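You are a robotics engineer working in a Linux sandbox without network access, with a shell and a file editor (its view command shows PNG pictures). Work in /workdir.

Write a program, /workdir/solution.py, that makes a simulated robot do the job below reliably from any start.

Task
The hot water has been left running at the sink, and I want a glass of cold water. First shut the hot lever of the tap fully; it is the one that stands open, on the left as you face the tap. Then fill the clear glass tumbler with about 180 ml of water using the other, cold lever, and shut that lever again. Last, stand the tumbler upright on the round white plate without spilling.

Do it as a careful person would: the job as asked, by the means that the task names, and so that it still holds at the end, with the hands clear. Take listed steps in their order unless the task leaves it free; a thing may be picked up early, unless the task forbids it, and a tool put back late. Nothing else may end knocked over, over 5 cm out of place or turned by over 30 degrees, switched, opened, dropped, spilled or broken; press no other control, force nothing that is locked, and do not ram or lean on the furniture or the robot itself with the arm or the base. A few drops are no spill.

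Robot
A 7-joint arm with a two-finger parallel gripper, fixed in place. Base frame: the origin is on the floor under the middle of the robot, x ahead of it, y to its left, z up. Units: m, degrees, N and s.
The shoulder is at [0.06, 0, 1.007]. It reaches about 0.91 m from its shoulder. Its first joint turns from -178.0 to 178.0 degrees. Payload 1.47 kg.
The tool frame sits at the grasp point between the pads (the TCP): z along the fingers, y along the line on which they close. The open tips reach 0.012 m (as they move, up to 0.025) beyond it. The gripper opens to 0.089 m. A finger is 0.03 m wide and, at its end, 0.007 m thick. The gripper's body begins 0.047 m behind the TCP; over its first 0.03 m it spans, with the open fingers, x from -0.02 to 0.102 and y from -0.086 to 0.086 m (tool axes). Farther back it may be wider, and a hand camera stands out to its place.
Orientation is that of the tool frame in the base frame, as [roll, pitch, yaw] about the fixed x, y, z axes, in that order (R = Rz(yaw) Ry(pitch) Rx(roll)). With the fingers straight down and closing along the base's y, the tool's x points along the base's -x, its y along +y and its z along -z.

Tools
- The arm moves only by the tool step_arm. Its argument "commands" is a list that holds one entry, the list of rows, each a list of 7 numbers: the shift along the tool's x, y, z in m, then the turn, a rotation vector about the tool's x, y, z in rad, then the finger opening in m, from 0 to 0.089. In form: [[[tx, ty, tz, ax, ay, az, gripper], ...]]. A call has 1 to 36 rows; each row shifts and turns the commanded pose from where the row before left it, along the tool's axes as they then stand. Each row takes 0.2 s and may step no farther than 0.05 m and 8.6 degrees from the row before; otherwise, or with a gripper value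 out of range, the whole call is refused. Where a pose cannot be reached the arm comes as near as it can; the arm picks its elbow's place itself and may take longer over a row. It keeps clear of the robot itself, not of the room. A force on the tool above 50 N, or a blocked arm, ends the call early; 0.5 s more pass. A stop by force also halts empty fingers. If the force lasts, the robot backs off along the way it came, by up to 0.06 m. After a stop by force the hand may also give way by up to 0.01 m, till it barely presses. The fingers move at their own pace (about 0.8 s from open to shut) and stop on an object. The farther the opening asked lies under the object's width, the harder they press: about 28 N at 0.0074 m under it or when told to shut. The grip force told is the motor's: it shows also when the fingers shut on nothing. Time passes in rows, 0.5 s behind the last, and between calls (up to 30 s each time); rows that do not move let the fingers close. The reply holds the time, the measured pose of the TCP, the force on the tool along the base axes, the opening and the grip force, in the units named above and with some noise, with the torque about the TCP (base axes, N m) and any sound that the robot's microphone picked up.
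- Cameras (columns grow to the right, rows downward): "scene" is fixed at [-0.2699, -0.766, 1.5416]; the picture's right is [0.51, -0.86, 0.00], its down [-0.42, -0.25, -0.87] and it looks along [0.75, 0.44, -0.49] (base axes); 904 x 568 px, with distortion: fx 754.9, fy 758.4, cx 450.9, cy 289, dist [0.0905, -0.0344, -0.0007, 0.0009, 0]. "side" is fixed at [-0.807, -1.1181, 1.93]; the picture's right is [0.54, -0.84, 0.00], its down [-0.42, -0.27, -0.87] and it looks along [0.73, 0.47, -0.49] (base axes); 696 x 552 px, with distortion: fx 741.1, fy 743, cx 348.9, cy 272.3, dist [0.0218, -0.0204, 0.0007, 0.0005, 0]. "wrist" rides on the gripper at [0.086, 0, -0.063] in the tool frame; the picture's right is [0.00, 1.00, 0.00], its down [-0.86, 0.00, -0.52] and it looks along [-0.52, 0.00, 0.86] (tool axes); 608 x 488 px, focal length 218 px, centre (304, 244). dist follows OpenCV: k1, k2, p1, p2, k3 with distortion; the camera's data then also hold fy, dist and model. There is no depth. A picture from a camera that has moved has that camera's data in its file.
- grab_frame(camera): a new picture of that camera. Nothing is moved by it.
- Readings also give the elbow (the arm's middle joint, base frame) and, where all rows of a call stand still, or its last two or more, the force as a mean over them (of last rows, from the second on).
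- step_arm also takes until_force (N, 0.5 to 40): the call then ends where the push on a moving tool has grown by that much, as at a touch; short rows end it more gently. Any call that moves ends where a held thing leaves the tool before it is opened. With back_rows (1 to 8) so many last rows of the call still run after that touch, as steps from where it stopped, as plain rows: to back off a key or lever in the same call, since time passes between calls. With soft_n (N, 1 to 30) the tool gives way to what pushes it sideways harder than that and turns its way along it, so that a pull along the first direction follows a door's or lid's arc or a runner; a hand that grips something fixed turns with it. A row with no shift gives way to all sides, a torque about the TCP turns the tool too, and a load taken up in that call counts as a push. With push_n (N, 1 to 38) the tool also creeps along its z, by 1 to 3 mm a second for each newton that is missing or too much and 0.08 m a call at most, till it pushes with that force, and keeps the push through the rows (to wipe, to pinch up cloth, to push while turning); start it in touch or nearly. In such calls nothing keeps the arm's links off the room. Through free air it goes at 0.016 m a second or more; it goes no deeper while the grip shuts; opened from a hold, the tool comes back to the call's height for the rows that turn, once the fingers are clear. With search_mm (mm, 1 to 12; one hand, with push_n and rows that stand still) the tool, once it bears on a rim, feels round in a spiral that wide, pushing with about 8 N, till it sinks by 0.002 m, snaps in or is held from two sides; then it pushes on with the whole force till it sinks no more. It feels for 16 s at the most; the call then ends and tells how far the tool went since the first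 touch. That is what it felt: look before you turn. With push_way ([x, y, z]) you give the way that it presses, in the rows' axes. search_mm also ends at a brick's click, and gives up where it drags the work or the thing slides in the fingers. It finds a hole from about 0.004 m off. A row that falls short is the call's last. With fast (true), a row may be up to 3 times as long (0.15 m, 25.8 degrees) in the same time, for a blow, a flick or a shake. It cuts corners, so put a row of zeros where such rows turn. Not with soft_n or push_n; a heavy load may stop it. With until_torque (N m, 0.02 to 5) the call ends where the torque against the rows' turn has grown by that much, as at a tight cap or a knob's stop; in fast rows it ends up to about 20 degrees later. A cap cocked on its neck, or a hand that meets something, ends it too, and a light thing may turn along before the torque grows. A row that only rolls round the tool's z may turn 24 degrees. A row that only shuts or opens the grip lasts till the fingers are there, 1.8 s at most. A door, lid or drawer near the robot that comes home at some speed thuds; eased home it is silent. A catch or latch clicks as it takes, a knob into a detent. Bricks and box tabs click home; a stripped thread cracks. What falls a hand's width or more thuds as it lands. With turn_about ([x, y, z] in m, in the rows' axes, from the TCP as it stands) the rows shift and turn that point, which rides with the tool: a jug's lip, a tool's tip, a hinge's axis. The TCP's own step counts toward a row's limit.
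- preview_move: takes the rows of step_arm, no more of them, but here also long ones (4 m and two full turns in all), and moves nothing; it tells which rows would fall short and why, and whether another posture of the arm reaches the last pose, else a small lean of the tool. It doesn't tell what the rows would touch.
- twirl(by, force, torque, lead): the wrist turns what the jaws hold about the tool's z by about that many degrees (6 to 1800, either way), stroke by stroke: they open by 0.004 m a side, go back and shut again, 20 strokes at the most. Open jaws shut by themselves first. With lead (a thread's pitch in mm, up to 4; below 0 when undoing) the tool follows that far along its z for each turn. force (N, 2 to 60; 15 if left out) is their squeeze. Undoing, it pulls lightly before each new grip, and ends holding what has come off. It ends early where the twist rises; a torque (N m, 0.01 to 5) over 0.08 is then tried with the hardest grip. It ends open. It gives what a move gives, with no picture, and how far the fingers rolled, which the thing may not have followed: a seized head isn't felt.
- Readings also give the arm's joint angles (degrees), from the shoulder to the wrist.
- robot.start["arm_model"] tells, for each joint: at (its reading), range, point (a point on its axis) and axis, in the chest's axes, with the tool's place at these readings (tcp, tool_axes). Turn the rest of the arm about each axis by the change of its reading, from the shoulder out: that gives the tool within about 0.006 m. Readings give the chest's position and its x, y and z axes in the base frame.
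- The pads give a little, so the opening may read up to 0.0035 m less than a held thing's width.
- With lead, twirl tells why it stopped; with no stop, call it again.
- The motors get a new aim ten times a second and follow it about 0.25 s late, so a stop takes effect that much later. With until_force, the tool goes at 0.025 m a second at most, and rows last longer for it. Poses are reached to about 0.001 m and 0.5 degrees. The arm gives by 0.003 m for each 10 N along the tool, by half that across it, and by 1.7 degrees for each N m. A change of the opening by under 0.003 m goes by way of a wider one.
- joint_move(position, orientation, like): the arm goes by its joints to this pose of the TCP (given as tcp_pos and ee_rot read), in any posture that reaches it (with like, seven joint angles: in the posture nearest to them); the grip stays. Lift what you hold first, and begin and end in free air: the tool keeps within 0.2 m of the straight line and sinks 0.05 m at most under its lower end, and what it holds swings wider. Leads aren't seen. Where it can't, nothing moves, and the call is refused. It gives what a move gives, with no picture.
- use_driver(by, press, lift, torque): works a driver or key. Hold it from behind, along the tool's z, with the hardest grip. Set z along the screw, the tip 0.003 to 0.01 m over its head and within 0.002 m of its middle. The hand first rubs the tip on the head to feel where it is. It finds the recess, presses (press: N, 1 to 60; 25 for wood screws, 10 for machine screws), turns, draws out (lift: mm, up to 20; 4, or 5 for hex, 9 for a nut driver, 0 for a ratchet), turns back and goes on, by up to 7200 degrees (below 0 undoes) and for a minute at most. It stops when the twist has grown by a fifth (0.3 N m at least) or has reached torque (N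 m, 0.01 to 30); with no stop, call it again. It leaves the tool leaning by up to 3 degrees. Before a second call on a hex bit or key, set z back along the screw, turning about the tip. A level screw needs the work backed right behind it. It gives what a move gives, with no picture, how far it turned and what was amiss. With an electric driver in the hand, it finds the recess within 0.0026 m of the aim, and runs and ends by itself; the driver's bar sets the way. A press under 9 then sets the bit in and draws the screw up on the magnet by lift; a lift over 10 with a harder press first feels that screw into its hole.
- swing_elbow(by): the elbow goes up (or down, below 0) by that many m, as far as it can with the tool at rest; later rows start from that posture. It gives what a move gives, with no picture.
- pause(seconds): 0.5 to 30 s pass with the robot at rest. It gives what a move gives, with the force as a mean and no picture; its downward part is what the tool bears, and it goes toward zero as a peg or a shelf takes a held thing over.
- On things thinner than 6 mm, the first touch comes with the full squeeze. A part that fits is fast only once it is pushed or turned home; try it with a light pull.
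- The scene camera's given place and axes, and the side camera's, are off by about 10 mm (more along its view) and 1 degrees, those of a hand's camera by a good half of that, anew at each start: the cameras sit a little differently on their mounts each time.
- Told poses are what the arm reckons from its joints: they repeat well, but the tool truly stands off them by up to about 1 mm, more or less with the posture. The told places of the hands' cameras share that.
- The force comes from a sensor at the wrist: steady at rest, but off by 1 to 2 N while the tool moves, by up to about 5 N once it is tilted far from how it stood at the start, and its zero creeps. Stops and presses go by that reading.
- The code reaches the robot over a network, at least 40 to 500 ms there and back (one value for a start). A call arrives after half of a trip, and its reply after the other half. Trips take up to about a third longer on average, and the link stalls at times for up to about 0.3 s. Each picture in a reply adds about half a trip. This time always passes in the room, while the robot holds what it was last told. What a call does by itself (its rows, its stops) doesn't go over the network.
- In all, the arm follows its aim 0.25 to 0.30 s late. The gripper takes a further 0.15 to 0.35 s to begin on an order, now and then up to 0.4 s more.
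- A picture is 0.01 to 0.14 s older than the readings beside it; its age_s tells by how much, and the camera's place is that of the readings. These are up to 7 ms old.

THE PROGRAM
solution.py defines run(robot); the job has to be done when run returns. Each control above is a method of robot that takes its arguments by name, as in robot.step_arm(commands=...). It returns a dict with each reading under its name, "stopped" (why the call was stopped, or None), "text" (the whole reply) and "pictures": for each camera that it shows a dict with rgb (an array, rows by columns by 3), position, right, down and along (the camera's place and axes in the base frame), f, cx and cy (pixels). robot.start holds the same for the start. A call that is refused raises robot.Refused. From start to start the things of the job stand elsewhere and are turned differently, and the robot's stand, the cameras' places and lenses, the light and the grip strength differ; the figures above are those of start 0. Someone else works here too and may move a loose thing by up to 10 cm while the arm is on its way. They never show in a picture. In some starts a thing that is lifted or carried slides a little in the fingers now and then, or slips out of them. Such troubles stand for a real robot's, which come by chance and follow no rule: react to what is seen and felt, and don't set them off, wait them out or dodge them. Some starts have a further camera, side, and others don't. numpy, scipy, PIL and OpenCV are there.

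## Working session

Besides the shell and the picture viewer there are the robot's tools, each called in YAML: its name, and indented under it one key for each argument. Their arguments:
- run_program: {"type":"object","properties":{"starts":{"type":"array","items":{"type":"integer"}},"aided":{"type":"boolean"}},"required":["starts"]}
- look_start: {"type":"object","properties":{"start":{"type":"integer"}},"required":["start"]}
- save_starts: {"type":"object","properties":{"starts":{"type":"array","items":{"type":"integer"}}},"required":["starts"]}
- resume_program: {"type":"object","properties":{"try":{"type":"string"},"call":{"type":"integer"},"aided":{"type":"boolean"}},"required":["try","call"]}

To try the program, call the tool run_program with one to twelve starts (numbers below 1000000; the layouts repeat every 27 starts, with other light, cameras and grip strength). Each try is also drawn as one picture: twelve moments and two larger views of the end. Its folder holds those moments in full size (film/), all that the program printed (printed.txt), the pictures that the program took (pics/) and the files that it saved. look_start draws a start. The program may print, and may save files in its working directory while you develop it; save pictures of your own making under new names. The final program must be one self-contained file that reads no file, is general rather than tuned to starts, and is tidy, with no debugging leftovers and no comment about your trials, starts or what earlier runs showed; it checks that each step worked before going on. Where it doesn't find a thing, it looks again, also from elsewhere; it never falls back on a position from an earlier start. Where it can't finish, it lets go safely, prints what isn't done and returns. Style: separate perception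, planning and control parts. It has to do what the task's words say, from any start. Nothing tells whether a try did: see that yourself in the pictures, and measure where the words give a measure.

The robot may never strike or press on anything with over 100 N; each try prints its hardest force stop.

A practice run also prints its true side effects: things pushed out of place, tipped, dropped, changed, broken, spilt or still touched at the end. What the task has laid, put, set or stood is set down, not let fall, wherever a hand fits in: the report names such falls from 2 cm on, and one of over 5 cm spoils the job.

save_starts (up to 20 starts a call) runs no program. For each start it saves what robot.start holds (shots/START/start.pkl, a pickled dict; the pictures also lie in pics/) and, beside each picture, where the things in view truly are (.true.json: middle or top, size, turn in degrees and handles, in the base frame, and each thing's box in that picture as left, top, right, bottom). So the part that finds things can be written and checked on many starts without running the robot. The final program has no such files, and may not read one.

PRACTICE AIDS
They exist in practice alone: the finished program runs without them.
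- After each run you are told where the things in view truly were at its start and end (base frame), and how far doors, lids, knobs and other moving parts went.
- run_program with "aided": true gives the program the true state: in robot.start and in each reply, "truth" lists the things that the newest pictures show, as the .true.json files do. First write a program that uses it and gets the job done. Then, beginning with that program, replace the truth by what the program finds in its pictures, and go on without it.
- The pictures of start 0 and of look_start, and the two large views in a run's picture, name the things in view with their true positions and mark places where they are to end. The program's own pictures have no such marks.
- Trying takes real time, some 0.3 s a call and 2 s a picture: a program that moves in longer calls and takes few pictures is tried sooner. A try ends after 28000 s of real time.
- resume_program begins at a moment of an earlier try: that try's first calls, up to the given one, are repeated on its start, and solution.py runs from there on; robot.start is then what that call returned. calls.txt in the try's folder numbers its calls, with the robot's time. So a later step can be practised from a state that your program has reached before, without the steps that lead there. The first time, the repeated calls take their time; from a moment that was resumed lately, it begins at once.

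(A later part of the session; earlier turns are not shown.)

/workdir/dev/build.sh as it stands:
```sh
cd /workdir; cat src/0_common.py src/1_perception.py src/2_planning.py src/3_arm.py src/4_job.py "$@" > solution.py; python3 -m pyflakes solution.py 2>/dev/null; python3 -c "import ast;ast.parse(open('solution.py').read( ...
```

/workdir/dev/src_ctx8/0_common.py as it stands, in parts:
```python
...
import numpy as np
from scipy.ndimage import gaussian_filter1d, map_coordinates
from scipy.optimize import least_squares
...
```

run_program:
  starts: [291,235]
  aided: true

```text
start 291: the program ran to its end; ended at 406 s after 183 calls; force stops 0; side effects: none; picture: runs/022_start291/film.png
truly, at the start (base frame, m): hot tap middle [0.528, 0.631, 0.977], turned to 60.0 degrees (shut 0.0, open 85.0); tumbler middle [0.035, 0.658, 0.96], turned 45.0 degrees; plate top [0.209, 0.82, 0.92], turned -116.0 degrees
truly, at the end (base frame, m): hot tap middle [0.541, 0.643, 0.987], turned to -0.0 degrees (shut 0.0, open 85.0); tumbler middle [0.209, 0.82, 0.966], turned 11.0 degrees; plate top [0.209, 0.82, 0.92], turned -116.0 degrees; side plate middle [0.209, 0.82, 0.924], turned -116.0 degrees; lamp switch middle [-0.16, 0.931, 0.945], slid to -0.0 (shut 0.0, open 0.003); table lamp middle [-0.184, 0.955, 1.049], turned 45.0 degrees; twin lever tap spout middle [0.526, 0.538, 1.141], turned to 0.0 degrees (shut 0.0, open 60.0); left sink stopper middle [0.518, 0.657, 0.93], turned -45.0 degrees
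truly, parts that move: hot tap turns from 0 (shut) to 85 (open) degrees: 60 at the start, -0 to 60 on the way, -0 at the end; twin lever tap spout turns from 0 (shut) to 60 (open) degrees: 0 at the start, 0 to 0 on the way, 0 at the end; cold tap turns from 0 (shut) to 85 (open) degrees: 0 at the start, 0 to 23.3 on the way, -0 at the end; lamp switch slides from 0 (shut) to 3 (open) mm: -0 at the start, -0 to -0 on the way, -0 at the end
 -36,   9, 119,  28,  63, -37]))
    reach ((20, 34, 12), 1.44, True)
    jump (True, array([12, -6, 43, 99, -1, 73,  0]), array([13, -6, 42, 99, -1, 74,  1]))
    jump (True, array([ 19,  22,  78,  78, -31,  84,  38]), array([ 20,  21,  75,  78, -29,  84,  37]))
    reach ((0.02, 0), 1.35, True)
28_read_lever 347.8 [ 42  18  57  94 -80  74  98] [('hot ', -0.0, None), ('tumb', [0.034, 0.659, 0.96], 0), ('cold', -0.0, None)]
    find_plate [0.2098 0.8201 0.914 ]
    find_lever -1.0
The glass holds about 183 ml.
    jump (True, array([ 57,   4,  37, 101, -60,  49,  67]), array([ 55,   4,  39, 101, -60,  50,  67]))
    jump (True, array([ 94, -12,   0, 123, -91,  15,  97]), array([ 91, -12,   3, 123, -91,  15,  97]))
    reach ((np.float64(32.38089301914475), -30), 1.66, True)
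29_close_in 360.7 [  91   -6    5  128 -122   20  130] [('hot ', -0.0, None), ('tumb', [0.034, 0.659, 0.96], 0)]
    find_plate [0.2091 0.8202 0.914 ]
    find_glass [0.0335 0.6599 0.914 ]
30_close_in 363.6 [  91    5    6  127 -136   27  146] [('hot ', -0.0, None), ('tumb', [0.034, 0.659, 0.96], 0)]
    find_plate [0.2095 0.8201 0.914 ]
    find_glass [0.0336 0.6599 0.914 ]
31_close_in 368.4 [  88   15    6  114 -137   24  144] [('hot ', -0.0, None), ('tumb', [0.034, 0.659, 0.96], 0)]
    find_plate [0.2091 0.8199 0.914 ]
32_check_hold 372.8 [  88   14    6  113 -135   23  142] [('hot ', -0.0, None), ('tumb', [0.034, 0.66, 0.972], 0)]
    find_plate [0.2094 0.8203 0.914 ]
    check_hold (-0.0001, 0.0788, 0.1)
33_check_hold 379.2 [  89   24   -1   98 -115   23  126] [('hot ', -0.0, None), ('tumb', [0.104, 0.724, 0.991], 0)]
    find_plate [0.2097 0.8204 0.914 ]
    check_hold (0.0001, 0.0788, 0.0)
34_check_hold 386.2 [ 88  38  -3  78 -95  27 109] [('hot ', -0.0, None), ('tumb', [0.174, 0.788, 0.992], 0)]
    find_plate [0.2098 0.8198 0.914 ]
    check_hold (-0.0002, 0.0788, 0.5)
35_check_hold 390.4 [ 85  47  -1  65 -86  32 100] [('hot ', -0.0, None), ('tumb', [0.209, 0.819, 0.992], 0)]
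    find_plate None
    check_hold (0.0001, 0.0788, 0.4)
    stopped 395.2 stopped in row 18: the force on the tool changed by as much as was asked; the commanded pose now lies on the row's line, as far along as the tool got [0.8, -1.1, -2.1] [ 86  49  -2  65 -89  31 104]
    lower 0.0002
36_see_it_stand 402.8 [ 91  30  -2  84 -88  37 104] [('hot ', -0.0, None), ('tumb', [0.209, 0.82, 0.966], 0)]
    find_plate [0.2092 0.8201 0.914 ]
    find_glass [0.2096 0.8202 0.92  ]
Done.
cpu 35.264468953 time 405.5

start 235: the program ran to its end; ended at 437 s after 183 calls; force stops 0; side effects: none; picture: runs/022_start235/film.png
truly, at the start (base frame, m): hot tap middle [0.454, -0.634, 0.977], turned to 60.0 degrees (shut 0.0, open 85.0); tumbler middle [0.481, -0.141, 0.96], turned -45.0 degrees; plate top [0.796, -0.213, 0.92], turned 51.0 degrees
truly, at the end (base frame, m): hot tap middle [0.467, -0.646, 0.987], turned to 0.0 degrees (shut 0.0, open 85.0); tumbler middle [0.796, -0.214, 0.966], turned -51.0 degrees; plate top [0.796, -0.213, 0.92], turned 51.0 degrees; side plate middle [0.796, -0.213, 0.924], turned 51.0 degrees; table lamp middle [0.778, 0.078, 1.049], turned -45.0 degrees; lamp switch middle [0.754, 0.055, 0.945], slid to -0.0 (shut 0.0, open 0.003); bread maker warm key middle [1.095, -0.012, 1.21], slid to -0.0 (shut 0.0, open 0.002); left sink stopper middle [0.526, -0.579, 0.93], turned -135.0 degrees
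truly, parts that move: hot tap turns from 0 (shut) to 85 (open) degrees: 60 at the start, -0 to 60 on the way, 0 at the end; twin lever tap spout turns from 0 (shut) to 60 (open) degrees: 0 at the start, 0 to 0 on the way, -0 at the end; cold tap turns from 0 (shut) to 85 (open) degrees: 0 at the start, 0 to 24.2 on the way, -0 at the end; lamp switch slides from 0 (shut) to 3 (open) mm: -0 at the start, -0 to -0 on the way, -0 at the end; bread maker warm key slides from 0 (shut) to 2 (open) mm: -0 at the start, -0 to -0 on the way, -0 at the end

    stopped 343.3 stopped in row 5: the force on the tool changed by as much as was asked; the commanded pose now lies on the row's line, as far along as the tool got [-2.1, 7.5, 1.1] [-81  54  10  47  46  54 -68]
    press_home (array([ 0.0057, -0.0707,  1.0326]), 0.0127)
    reach ((-0.02, 0), 0.5, False)
28_read_lever 363.4 [-95 -53  53 143  39  18   4] [('hot ', 0.0, None), ('tumb', [0.479, -0.141, 0.96], 0)]
    find_plate None
    find_lever -0.5
The glass holds about 181 ml.
    reach ((np.float64(86.4811499353591), 45), 0.66, False)
29_close_in 377.3 [ -64  -10    1  132   66   91 -125] [('hot ', 0.0, None), ('tumb', [0.479, -0.141, 0.96], 0)]
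    find_plate [ 0.7963 -0.2124  0.914 ]
    find_glass [ 0.4806 -0.1403  0.914 ]
30_close_in 381.2 [ -61   -3    3  138   69   83 -135] [('hot ', 0.0, None), ('tumb', [0.479, -0.141, 0.96], 0)]
    find_plate [ 0.7952 -0.2123  0.914 ]
    find_glass [ 0.4805 -0.1404  0.914 ]
31_close_in 387.0 [ -55   -4    8  139   76   76 -133] [('hot ', 0.0, None), ('tumb', [0.479, -0.141, 0.96], 0)]
    find_plate [ 0.796  -0.2132  0.914 ]
32_check_hold 392.9 [ -55   -6    7  139   76   77 -131] [('hot ', 0.0, None), ('tumb', [0.48, -0.141, 0.972], 0)]
    find_plate [ 0.7959 -0.2131  0.914 ]
    check_hold (0.0016, 0.0775, 1.0)
33_check_hold 400.2 [ -50    6   11  125   82   66 -127] [('hot ', 0.0, None), ('tumb', [0.572, -0.163, 0.972], 0)]
    find_plate [ 0.7969 -0.2126  0.914 ]
    check_hold (0.0013, 0.0775, 0.6)
34_check_hold 407.6 [ -49   18   18  108   82   56 -120] [('hot ', 0.0, None), ('tumb', [0.664, -0.184, 0.992], 0)]
    find_plate [ 0.7971 -0.2127  0.914 ]
    check_hold (0.0017, 0.0775, 0.8)
35_check_hold 414.8 [ -42   33   18   88   78   48 -112] [('hot ', 0.0, None), ('tumb', [0.757, -0.205, 0.992], 0)]
    find_plate None
    check_hold (0.0014, 0.0775, 1.2)
36_check_hold 419.8 [ -38   40   16   78   75   45 -106] [('hot ', 0.0, None), ('tumb', [0.796, -0.214, 0.991], 0)]
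    find_plate None
    check_hold (0.0012, 0.0775, 0.9)
    stopped 425.1 stopped in row 17: the force on the tool changed by as much as was asked; the commanded pose now lies on the row's line, as far along as the tool got [1.0, -1.1, -2.4] [ -38   42   17   78   77   44 -110]
    lower -0.0003
37_see_it_stand 434.0 [ -46   28   15   88   75   54 -106] [('hot ', 0.0, None), ('tumb', [0.796, -0.214, 0.966], 0)]
    find_plate [ 0.7966 -0.2131  0.914 ]
    find_glass [ 0.7976 -0.2129  0.92  ]
Done.
cpu 35.839674384000006 time 436.8
```

```bash
cd /workdir; sh dev/build.sh; rm -rf dev/src_ctx8; cp -r src dev/src_ctx8; cp solution.py dev/final_a.py; wc -l solution.py; grep -n -i "truth\|pickle\|open(\|debug\|trial\|start[0-9]" solution.py; python3 -c "
import ast,re
s=open('solution.py').read(); t=ast.parse(s)
names=[n.name for n in ast.walk(t) if isinstance(n,(ast.FunctionDef,ast.ClassDef))]+[x.id for n in t.body if isinstance(n,ast.Assign) for tg in n.targets for x in ast.walk(tg) if isinstance(x,ast.Name)]+[a.asname or a.name for n in t.body if isinstance(n,(ast.Import,ast.ImportFrom)) for a in n.names]
print([n for n in names if len(re.findall(r'\b'+n+r'\b',s))<2])"; tail -15 solution.py
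```

```text
1557 solution.py
['run', '__add__', 'map_coordinates']
        return False


def run(robot):
    job = Job(robot)
    steps = [("find the things", job.survey),
             ("shut the hot lever", job.shut_hot),
             ("draw the cold water", job.draw_water),
             ("stand the glass on the plate", job.serve)]
    for number, (_, step) in enumerate(steps):
        if not job.attempt(step):
            job.make_safe()
            print("Not done:", "; ".join(name for name, _ in steps[number:]))
            return
    print("Done.")
```

run_program:
  starts: [300,301,302,303,304,305,306,307,308,309,310,311]

```text
start 300: the program ran to its end; ended at 358 s after 158 calls; force stops 0; side effects: none; picture: runs/023_start300/film.png
truly, at the start (base frame, m): hot tap middle [0.634, 0.525, 0.977], turned to 60.0 degrees (shut 0.0, open 85.0); tumbler middle [0.142, 0.552, 0.96], turned 45.0 degrees; plate top [0.304, 0.777, 0.92], turned 166.0 degrees
truly, at the end (base frame, m): hot tap middle [0.647, 0.537, 0.987], turned to -0.0 degrees (shut 0.0, open 85.0); tumbler middle [0.304, 0.777, 0.966], turned 7.0 degrees; plate top [0.304, 0.777, 0.92], turned 166.0 degrees; side plate middle [0.304, 0.777, 0.924], turned 166.0 degrees; left sink stopper middle [0.585, 0.59, 0.93], turned -45.0 degrees; twin lever tap spout middle [0.632, 0.432, 1.141], turned to 0.0 degrees (shut 0.0, open 60.0)
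truly, parts that move: hot tap turns from 0 (shut) to 85 (open) degrees: 60 at the start, -0 to 60 on the way, -0 at the end; twin lever tap spout turns from 0 (shut) to 60 (open) degrees: 0 at the start, 0 to 0 on the way, 0 at the end; cold tap turns from 0 (shut) to 85 (open) degrees: 0 at the start, 0 to 23.1 on the way, -0 at the end; lamp switch slides from 0 (shut) to 3 (open) mm: -0 at the start, -0 to -0 on the way, -0 at the end
The glass holds about 181 ml.
Done.

start 301: the program ran to its end; ended at 331 s after 156 calls; force stops 0; side effects: none; picture: runs/023_start301/film.png
truly, at the start (base frame, m): hot tap middle [0.769, 0.023, 0.977], turned to 60.0 degrees (shut 0.0, open 85.0); tumbler middle [0.44, 0.39, 0.96], turned 0.0 degrees; plate top [0.689, 0.401, 0.92], turned -79.0 degrees; twin lever tap spout middle [0.702, -0.041, 1.141], turned to 0.0 degrees (shut 0.0, open 60.0)
truly, at the end (base frame, m): hot tap middle [0.787, 0.023, 0.987], turned to -0.0 degrees (shut 0.0, open 85.0); tumbler middle [0.688, 0.403, 0.966], turned 17.0 degrees; plate top [0.689, 0.401, 0.92], turned -79.0 degrees; side plate middle [0.689, 0.401, 0.924], turned -79.0 degrees; table lamp middle [0.495, 0.755, 1.049], turned 0.0 degrees; lamp switch middle [0.495, 0.722, 0.945], slid to -0.0 (shut 0.0, open 0.003)
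truly, parts that move: hot tap turns from 0 (shut) to 85 (open) degrees: 60 at the start, -0 to 60 on the way, -0 at the end; twin lever tap spout turns from 0 (shut) to 60 (open) degrees: 0 at the start, 0 to 0 on the way, 0 at the end; cold tap turns from 0 (shut) to 85 (open) degrees: 0 at the start, 0 to 23.7 on the way, 0 at the end; lamp switch slides from 0 (shut) to 3 (open) mm: -0 at the start, -0 to -0 on the way, -0 at the end
The glass holds about 183 ml.
Done.

start 302: the program ran to its end; ended at 392 s after 185 calls; force stops 0; side effects: none; picture: runs/023_start302/film.png
truly, at the start (base frame, m): hot tap middle [0.563, 0.525, 0.977], turned to 60.0 degrees (shut 0.0, open 85.0); tumbler middle [0.071, 0.552, 0.96], turned 45.0 degrees; plate top [0.149, 0.844, 0.92], turned 122.0 degrees; twin lever tap spout middle [0.561, 0.432, 1.141], turned to 0.0 degrees (shut 0.0, open 60.0)
truly, at the end (base frame, m): hot tap middle [0.576, 0.537, 0.987], turned to -0.0 degrees (shut 0.0, open 85.0); tumbler middle [0.149, 0.848, 0.966], turned -7.0 degrees; plate top [0.149, 0.844, 0.92], turned 122.0 degrees; side plate middle [0.149, 0.844, 0.924], turned 122.0 degrees; left sink stopper middle [0.403, 0.701, 0.93], turned -45.0 degrees; table lamp middle [-0.148, 0.849, 1.049], turned 45.0 degrees; lamp switch middle [-0.125, 0.825, 0.945], slid to -0.0 (shut 0.0, open 0.003)
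truly, parts that move: hot tap turns from 0 (shut) to 85 (open) degrees: 60 at the start, -0 to 60 on the way, -0 at the end; twin lever tap spout turns from 0 (shut) to 60 (open) degrees: 0 at the start, 0 to 0 on the way, 0 at the end; cold tap turns from 0 (shut) to 85 (open) degrees: 0 at the start, 0 to 22.8 on the way, -0 at the end; lamp switch slides from 0 (shut) to 3 (open) mm: -0 at the start, -0 to -0 on the way, -0 at the end; bread maker warm key slides from 0 (shut) to 2 (open) mm: -0 at the start, -0 to -0 on the way, -0 at the end
The glass holds about 181 ml.
Done.

start 303: the program ran to its end; ended at 398 s after 183 calls; force stops 0; side effects: none; picture: runs/023_start303/film.png
truly, at the start (base frame, m): hot tap middle [0.454, -0.563, 0.977], turned to 60.0 degrees (shut 0.0, open 85.0); tumbler middle [0.481, -0.071, 0.96], turned -45.0 degrees; plate top [0.829, -0.092, 0.92], turned -134.0 degrees
truly, at the end (base frame, m): hot tap middle [0.467, -0.576, 0.987], turned to 0.0 degrees (shut 0.0, open 85.0); tumbler middle [0.829, -0.092, 0.966], turned -64.0 degrees; plate top [0.829, -0.092, 0.92], turned -134.0 degrees; side plate middle [0.829, -0.092, 0.924], turned -134.0 degrees; table lamp middle [0.778, 0.149, 1.049], turned -45.0 degrees; lamp switch middle [0.754, 0.125, 0.945], slid to -0.0 (shut 0.0, open 0.003); left sink stopper middle [0.623, -0.411, 0.93], turned -135.0 degrees; bread maker warm key middle [1.095, 0.058, 1.21], slid to -0.0 (shut 0.0, open 0.002); bread maker lid middle [0.994, 0.227, 1.185], turned to -0.0 degrees (shut 0.0, open 90.0)
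truly, parts that move: hot tap turns from 0 (shut) to 85 (open) degrees: 60 at the start, 0 to 60 on the way, 0 at the end; twin lever tap spout turns from 0 (shut) to 60 (open) degrees: 0 at the start, 0 to 0 on the way, 0 at the end; cold tap turns from 0 (shut) to 85 (open) degrees: 0 at the start, 0 to 23.2 on the way, 0 at the end; lamp switch slides from 0 (shut) to 3 (open) mm: -0 at the start, -0 to -0 on the way, -0 at the end; bread maker warm key slides from 0 (shut) to 2 (open) mm: -0 at the start, -0 to -0 on the way, -0 at the end; bread maker lid turns from 0 (shut) to 90 (open) degrees: -0 at the start, -0 to -0 on the way, -0 at the end
The glass holds about 180 ml.
Done.

start 304: the program ran to its end; ended at 349 s after 162 calls; force stops 0; side effects: none; picture: runs/023_start304/film.png
truly, at the start (base frame, m): hot tap middle [0.454, -0.563, 0.977], turned to 60.0 degrees (shut 0.0, open 85.0); tumbler middle [0.481, -0.071, 0.96], turned -45.0 degrees; plate top [0.781, -0.274, 0.92], turned 39.0 degrees
truly, at the end (base frame, m): hot tap middle [0.467, -0.576, 0.987], turned to 0.0 degrees (shut 0.0, open 85.0); tumbler middle [0.781, -0.274, 0.966], turned -27.0 degrees; plate top [0.781, -0.274, 0.92], turned 39.0 degrees; side plate middle [0.781, -0.274, 0.924], turned 39.0 degrees; left sink stopper middle [0.631, -0.403, 0.93], turned -135.0 degrees; table lamp middle [0.778, 0.149, 1.049], turned -45.0 degrees; lamp switch middle [0.754, 0.125, 0.945], slid to -0.0 (shut 0.0, open 0.003)
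truly, parts that move: hot tap turns from 0 (shut) to 85 (open) degrees: 60 at the start, 0 to 60 on the way, 0 at the end; twin lever tap spout turns from 0 (shut) to 60 (open) degrees: 0 at the start, 0 to 0 on the way, 0 at the end; cold tap turns from 0 (shut) to 85 (open) degrees: 0 at the start, 0 to 22.3 on the way, -0 at the end; lamp switch slides from 0 (shut) to 3 (open) mm: -0 at the start, -0 to -0 on the way, -0 at the end
The glass holds about 182 ml.
Done.

start 305: the program ran to its end; ended at 430 s after 174 calls; force stops 0; side effects: none; picture: runs/023_start305/film.png
truly, at the start (base frame, m): hot tap middle [0.454, -0.634, 0.977], turned to 60.0 degrees (shut 0.0, open 85.0); tumbler middle [0.481, -0.141, 0.96], turned -45.0 degrees; plate top [0.79, -0.237, 0.92], turned 80.0 degrees
truly, at the end (base frame, m): hot tap middle [0.467, -0.646, 0.987], turned to 0.0 degrees (shut 0.0, open 85.0); tumbler middle [0.792, -0.236, 0.966], turned -66.0 degrees; plate top [0.79, -0.237, 0.92], turned 80.0 degrees; side plate middle [0.79, -0.237, 0.924], turned 80.0 degrees; table lamp middle [0.778, 0.078, 1.049], turned -45.0 degrees; lamp switch middle [0.754, 0.055, 0.945], slid to -0.0 (shut 0.0, open 0.003)
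truly, parts that move: hot tap turns from 0 (shut) to 85 (open) degrees: 60 at the start, 0 to 60 on the way, 0 at the end; twin lever tap spout turns from 0 (shut) to 60 (open) degrees: 0 at the start, 0 to 0 on the way, 0 at the end; cold tap turns from 0 (shut) to 85 (open) degrees: 0 at the start, 0 to 21.8 on the way, -0 at the end; lamp switch slides from 0 (shut) to 3 (open) mm: -0 at the start, -0 to -0 on the way, -0 at the end
The glass holds about 180 ml.
Done.

start 306: the program ran to its end; ended at 324 s after 158 calls; force stops 0; side effects: none; picture: runs/023_start306/film.png
truly, at the start (base frame, m): hot tap middle [0.454, -0.634, 0.977], turned to 60.0 degrees (shut 0.0, open 85.0); tumbler middle [0.481, -0.141, 0.96], turned -45.0 degrees; plate top [0.794, -0.258, 0.92], turned 100.0 degrees
truly, at the end (base frame, m): hot tap middle [0.467, -0.646, 0.987], turned to 0.0 degrees (shut 0.0, open 85.0); tumbler middle [0.794, -0.257, 0.966], turned -75.0 degrees; plate top [0.794, -0.258, 0.92], turned 100.0 degrees; side plate middle [0.794, -0.258, 0.924], turned 100.0 degrees; left sink stopper middle [0.614, -0.491, 0.93], turned -135.0 degrees; table lamp middle [0.778, 0.078, 1.049], turned -45.0 degrees; lamp switch middle [0.754, 0.055, 0.945], slid to -0.0 (shut 0.0, open 0.003)
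truly, parts that move: hot tap turns from 0 (shut) to 85 (open) degrees: 60 at the start, 0 to 60 on the way, 0 at the end; twin lever tap spout turns from 0 (shut) to 60 (open) degrees: 0 at the start, 0 to 0 on the way, 0 at the end; cold tap turns from 0 (shut) to 85 (open) degrees: 0 at the start, 0 to 21.8 on the way, -0 at the end; lamp switch slides from 0 (shut) to 3 (open) mm: -0 at the start, -0 to -0 on the way, -0 at the end
The glass holds about 181 ml.
Done.

start 307: the program ran to its end; ended at 335 s after 163 calls; force stops 0; side effects: none; picture: runs/023_start307/film.png
truly, at the start (base frame, m): hot tap middle [0.819, 0.023, 0.977], turned to 60.0 degrees (shut 0.0, open 85.0); tumbler middle [0.49, 0.39, 0.96], turned 0.0 degrees; plate top [0.726, 0.51, 0.92], turned -173.0 degrees
truly, at the end (base frame, m): hot tap middle [0.837, 0.023, 0.987], turned to -0.0 degrees (shut 0.0, open 85.0); tumbler middle [0.726, 0.51, 0.966], turned -15.0 degrees; plate top [0.726, 0.51, 0.92], turned -173.0 degrees; side plate middle [0.726, 0.51, 0.924], turned -173.0 degrees; table lamp middle [0.545, 0.755, 1.049], turned 0.0 degrees; lamp switch middle [0.545, 0.722, 0.945], slid to -0.0 (shut 0.0, open 0.003); left sink stopper middle [0.831, 0.175, 0.93], turned -90.0 degrees
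truly, parts that move: hot tap turns from 0 (shut) to 85 (open) degrees: 60 at the start, 0 to 60 on the way, -0 at the end; twin lever tap spout turns from 0 (shut) to 60 (open) degrees: 0 at the start, 0 to 0 on the way, 0 at the end; cold tap turns from 0 (shut) to 85 (open) degrees: 0 at the start, 0 to 23.4 on the way, -0 at the end; lamp switch slides from 0 (shut) to 3 (open) mm: -0 at the start, -0 to -0 on the way, -0 at the end
The glass holds about 179 ml.
Done.

start 308: the program ran to its end; ended at 354 s after 157 calls; force stops 0; side effects: none; picture: runs/023_start308/film.png
truly, at the start (base frame, m): hot tap middle [0.634, 0.525, 0.977], turned to 60.0 degrees (shut 0.0, open 85.0); tumbler middle [0.142, 0.552, 0.96], turned 45.0 degrees; plate top [0.292, 0.781, 0.92], turned 9.0 degrees; twin lever tap spout middle [0.632, 0.432, 1.141], turned to 0.0 degrees (shut 0.0, open 60.0)
truly, at the end (base frame, m): hot tap middle [0.647, 0.537, 0.987], turned to 0.0 degrees (shut 0.0, open 85.0); tumbler middle [0.292, 0.782, 0.966], turned 6.0 degrees; plate top [0.292, 0.781, 0.92], turned 9.0 degrees; side plate middle [0.292, 0.781, 0.924], turned 9.0 degrees; twin lever tap spout middle [0.632, 0.432, 1.141], turned to -0.0 degrees (shut 0.0, open 60.0); left sink stopper middle [0.627, 0.548, 0.93], turned -45.0 degrees; lamp switch middle [-0.054, 0.825, 0.945], slid to -0.0 (shut 0.0, open 0.003); table lamp middle [-0.078, 0.849, 1.049], turned 45.0 degrees
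truly, parts that move: hot tap turns from 0 (shut) to 85 (open) degrees: 60 at the start, 0 to 60 on the way, 0 at the end; twin lever tap spout turns from 0 (shut) to 60 (open) degrees: 0 at the start, 0 to 0 on the way, -0 at the end; cold tap turns from 0 (shut) to 85 (open) degrees: 0 at the start, 0 to 24.6 on the way, -0 at the end; lamp switch slides from 0 (shut) to 3 (open) mm: -0 at the start, -0 to -0 on the way, -0 at the end
The glass holds about 182 ml.
Done.

start 309: the program ran to its end; ended at 375 s after 155 calls; force stops 0; side effects: none; picture: runs/023_start309/film.png
truly, at the start (base frame, m): hot tap middle [0.819, 0.023, 0.977], turned to 60.0 degrees (shut 0.0, open 85.0); tumbler middle [0.49, 0.39, 0.96], turned 0.0 degrees; plate top [0.712, 0.427, 0.92], turned 93.0 degrees; twin lever tap spout middle [0.752, -0.041, 1.141], turned to 0.0 degrees (shut 0.0, open 60.0)
truly, at the end (base frame, m): hot tap middle [0.837, 0.023, 0.987], turned to 0.0 degrees (shut 0.0, open 85.0); tumbler middle [0.713, 0.427, 0.966], turned -19.0 degrees; plate top [0.712, 0.427, 0.92], turned 93.0 degrees; side plate middle [0.712, 0.427, 0.924], turned 93.0 degrees; left sink stopper middle [0.831, 0.237, 0.93], turned -90.0 degrees; twin lever tap spout middle [0.752, -0.041, 1.141], turned to 0.0 degrees (shut 0.0, open 60.0)
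truly, parts that move: hot tap turns from 0 (shut) to 85 (open) degrees: 60 at the start, 0 to 60 on the way, 0 at the end; twin lever tap spout turns from 0 (shut) to 60 (open) degrees: 0 at the start, 0 to 0 on the way, 0 at the end; cold tap turns from 0 (shut) to 85 (open) degrees: 0 at the start, 0 to 23 on the way, -0 at the end; lamp switch slides from 0 (shut) to 3 (open) mm: -0 at the start, -0 to -0 on the way, -0 at the end
The glass holds about 181 ml.
Done.

start 310: the program ran to its end; ended at 360 s after 166 calls; force stops 0; side effects: none; picture: runs/023_start310/film.png
truly, at the start (base frame, m): hot tap middle [0.819, 0.023, 0.977], turned to 60.0 degrees (shut 0.0, open 85.0); tumbler middle [0.49, 0.39, 0.96], turned 0.0 degrees; plate top [0.781, 0.413, 0.92], turned -25.0 degrees
truly, at the end (base frame, m): hot tap middle [0.837, 0.023, 0.987], turned to 0.0 degrees (shut 0.0, open 85.0); tumbler middle [0.781, 0.411, 0.966], turned -19.0 degrees; plate top [0.781, 0.413, 0.92], turned -25.0 degrees; side plate middle [0.781, 0.413, 0.924], turned -25.0 degrees; left sink stopper middle [0.831, 0.128, 0.93], turned -90.0 degrees; table lamp middle [0.545, 0.755, 1.049], turned 0.0 degrees; lamp switch middle [0.545, 0.722, 0.945], slid to -0.0 (shut 0.0, open 0.003)
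truly, parts that move: hot tap turns from 0 (shut) to 85 (open) degrees: 60 at the start, 0 to 60 on the way, 0 at the end; twin lever tap spout turns from 0 (shut) to 60 (open) degrees: 0 at the start, 0 to 0 on the way, -0 at the end; cold tap turns from 0 (shut) to 85 (open) degrees: 0 at the start, 0 to 24.6 on the way, -0 at the end; lamp switch slides from 0 (shut) to 3 (open) mm: -0 at the start, -0 to -0 on the way, -0 at the end
The glass holds about 182 ml.
Done.

start 311: the program ran to its end; ended at 354 s after 159 calls; force stops 0; side effects: none; picture: runs/023_start311/film.png
truly, at the start (base frame, m): hot tap middle [0.56, -0.598, 0.977], turned to 60.0 degrees (shut 0.0, open 85.0); tumbler middle [0.587, -0.106, 0.96], turned -45.0 degrees; plate top [0.738, -0.23, 0.92], turned 69.0 degrees
truly, at the end (base frame, m): hot tap middle [0.573, -0.611, 0.987], turned to 0.0 degrees (shut 0.0, open 85.0); tumbler middle [0.738, -0.233, 0.966], turned -39.0 degrees; plate top [0.738, -0.23, 0.92], turned 69.0 degrees; side plate middle [0.738, -0.23, 0.924], turned 69.0 degrees; table lamp middle [0.884, 0.113, 1.049], turned -45.0 degrees; lamp switch middle [0.861, 0.09, 0.945], slid to -0.0 (shut 0.0, open 0.003); left sink stopper middle [0.631, -0.544, 0.93], turned -135.0 degrees
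truly, parts that move: hot tap turns from 0 (shut) to 85 (open) degrees: 60 at the start, -0 to 60 on the way, 0 at the end; twin lever tap spout turns from 0 (shut) to 60 (open) degrees: 0 at the start, 0 to 0 on the way, 0 at the end; cold tap turns from 0 (shut) to 85 (open) degrees: 0 at the start, 0 to 16.3 on the way, 0 at the end; lamp switch slides from 0 (shut) to 3 (open) mm: -0 at the start, -0 to -0 on the way, -0 at the end
The glass holds about 183 ml.
Done.
```

```bash
cd /workdir; ls runs/023_start303 runs/023_start303/film runs/023_start303/pics | head -70; python3 -c "
from PIL import Image; print(Image.open('runs/023_start303/film.png').size)"
```

```text
runs/023_start303:
calls.txt
film
film.png
pics
printed.txt
solution.py

runs/023_start303/film:
00_0s.png
01_21s.png
02_43s.png
03_65s.png
04_95s.png
05_121s.png
06_151s.png
07_179s.png
08_227s.png
09_271s.png
10_340s.png
11_398s.png

runs/023_start303/pics:
000_scene.json
000_scene.png
000_side.json
000_side.png
000_wrist.json
000_wrist.png
006_wrist.json
006_wrist.png
011_wrist.json
011_wrist.png
017_wrist.json
017_wrist.png
022_wrist.json
022_wrist.png
044_wrist.json
044_wrist.png
060_wrist.json
060_wrist.png
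066_wrist.json
066_wrist.png
070_wrist.json
070_wrist.png
073_wrist.json
073_wrist.png
078_wrist.json
078_wrist.png
082_wrist.json
082_wrist.png
094_wrist.json
094_wrist.png
097_wrist.json
097_wrist.png
101_wrist.json
101_wrist.png
105_wrist.json
105_wrist.png
109_wrist.json
109_wrist.png
112_wrist.json
112_wrist.png
116_wrist.json
116_wrist.png
119_wrist.json
119_wrist.png
123_wrist.json
123_wrist.png
128_wrist.json
(1280, 1000)
```

View /workdir/runs/023_start303/film.png

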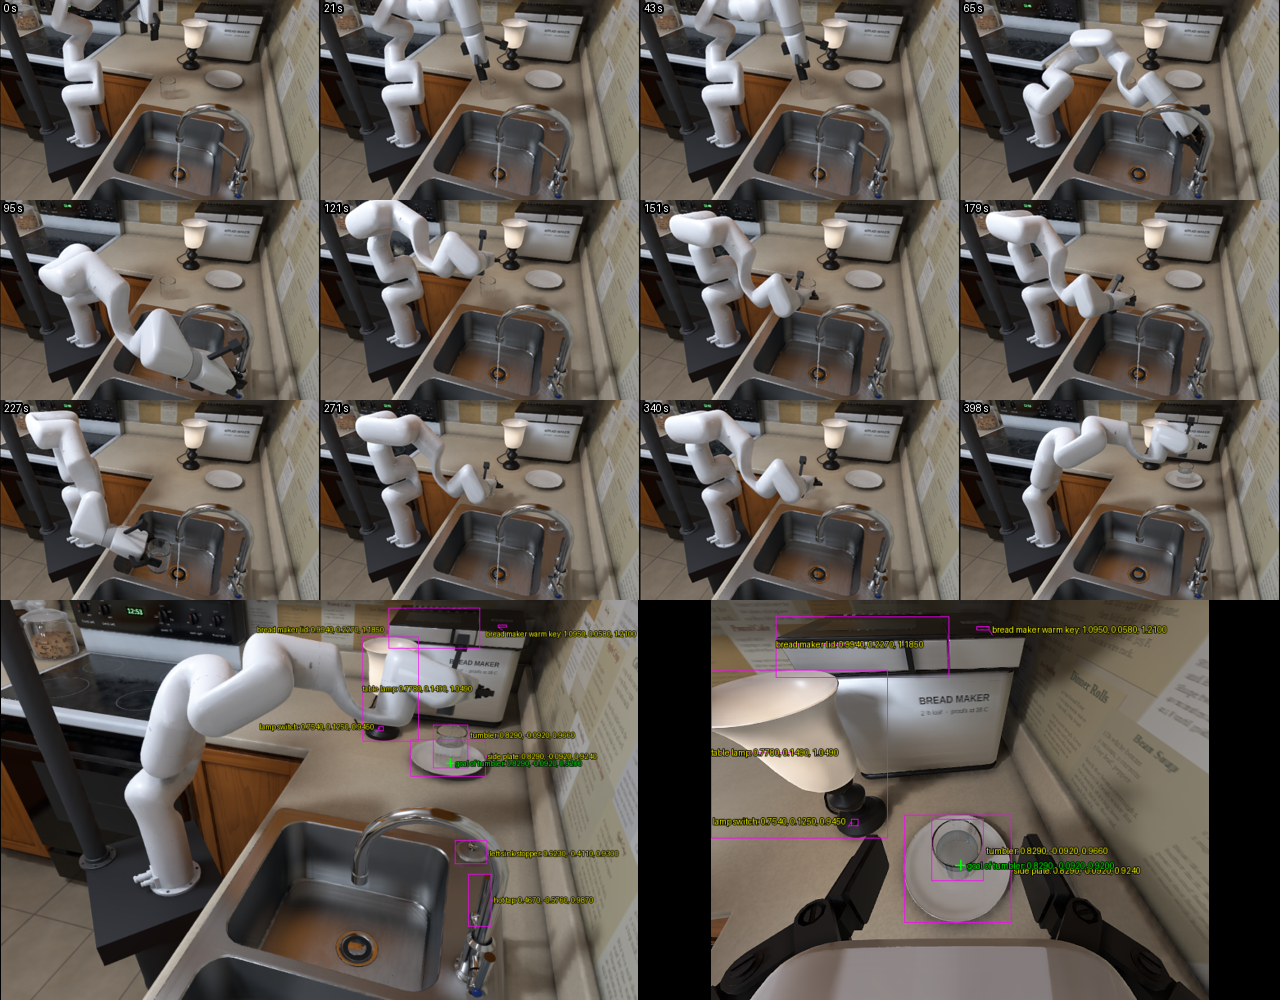

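```bash
cd /workdir; sed -i 's/from scipy.ndimage import gaussian_filter1d, map_coordinates/from scipy.ndimage import gaussian_filter1d/' src/0_common.py; grep -n map_coordinates src/* dev/lib.py; sh dev/build.sh; cp solution.py dev/final_b.py; diff dev/final_a.py solution.py; python3 -c "import solution"; rm -rf __pycache__; cat runs/023_start303/pics/078_wrist.json | head -c 700; grep -n "#" solution.py | grep -v "=====\|-----" | cut -c1-140 | head -70
```

```text
14c14
< from scipy.ndimage import gaussian_filter1d, map_coordinates
---
> from scipy.ndimage import gaussian_filter1d
{"position": [0.4592, -0.0963, 1.0969], "right": [0.7699, -0.6382, 0.0046], "down": [-0.4962, -0.6032, -0.6244], "along": [0.4013, 0.4784, -0.7811], "f": 218.1, "cx": 304.0, "cy": 244.0, "age_s": 0.038}26:# Geometry, and the shapes of the things
29:WORKTOP = 0.914                                   # height of the counter
30:DECK = 0.916                                      # height of the sink's rim
31:SINK_RIM = (-0.458, 0.049, -0.492, 0.328)         # x from, x to, y from, y to (tap's frame)
35:HOT, COLD = 1, -1                                 # the side of the tap that a lever is on
38:ROD_RADII = (0.0045, 0.0065)                      # at a lever's root and at its tip
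42:RIM_RADIUS, RIM_HEIGHT = 0.0391, 0.0913           # the glass's dark lip
43:FLOOR_RADIUS, FLOOR_HEIGHT = 0.0332, 0.0125       # its floor inside
44:MOUTH_RADIUS = 0.0380                             # inside, at the top
123:    home: np.ndarray = None           # where the glass stood at first
146:# Perception
158:        self.image = np.log(smooth + 0.15 * smooth.mean())      # contrasts, whatever the light
478:    grain = max(1.0, 0.001 * view.scale(centre))                # a pixel or a millimetre
615:# Planning
618:GRASP_HEIGHT = 0.069        # of the TCP over the glass's foot
619:GRASP_PITCH = 20.0          # degrees that the fingers point under the level on the glass
620:GRASP_SHORT = 0.003         # the TCP stays this far short of the glass's axis
621:CARRY_LIFT = 0.012          # of the glass's foot over what lies under it
623:FREE_HEIGHT = 1.16          # of the TCP, from where on the hand passes well over the glass
624:JUMP_COST = 0.7             # what a change of posture has to gain over a straight move
625:FAIR_COST = 5.0             # a dearer route is taken only where no detour helps
626:SAME_POSTURE, LONGEST_HOP = 6.0, 70.0           # degrees in any joint
628:# Places for the hand: the TCP in the tap's frame, its heading and its pitch.
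632:# The hand goes to the tap and leaves it through these gates, well clear of the spout.
635:# The robot's column and the mast behind it: their tops, from the shoulder, and their radii.
637:# Balls round the arm: the joint that one is measured from, its offset along the forearm,
638:# a joint and its offset along that one's axis, and its radius.
642:# Balls round the hand: x, y, z in the tool frame and radius.
723:        outside(1.38 - z, WALL - 0.33 - x),                     # the wall cupboards
724:        outside(0.73 - y, x + 0.2, -0.4 - x, z - 1.25),         # what stands in the far corner
726:        outside(np.hypot(x - outlet[0], y - outlet[1]), z - outlet[2])]      # the stream
1018:# Control: the arm
1022:OPEN, ROUND_LEVER, ON_GLASS, SHUT = 0.089, 0.04, 0.06, 0.0      # the fingers' openings
1107:# Control: the job
1111:GENTLE_STREAM = 22.0        # degrees of the cold lever
1112:PAST_SHUT = -12.0           # a shutting stroke aims here and ends at the lever's stop
1113:LEVER_ROW = 2.2             # degrees in a row, so that the lever meets its stop gently
1114:SHUT_WITHIN = 6.0           # degrees, as a lever may look that has been felt at its stop
1115:FIRST_DIP = 3.0             # seconds in the stream, to learn how fast the water comes
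1116:DIP_TRANSIT = 0.8           # seconds of water that the way into the stream and out of it gives
1117:STILLING = 2.0              # seconds for the water to come to rest before its level is read
1118:ROWS_TO_A_LEG = 12          # the glass is looked at after so many rows of a carry
1119:SLID, MOST_SAG = 0.005, 0.030                   # of the glass, down between the fingers
1120:LEVEL_WITHIN, CENTRED_WITHIN = 0.0045, 0.025    # of the glass's foot in the plate
1258:                    # Weak pads slide on at the stop; then a push on a shut-looking lever counts.
1515:                self.park()                         # it met the rim, or the bare counter
```

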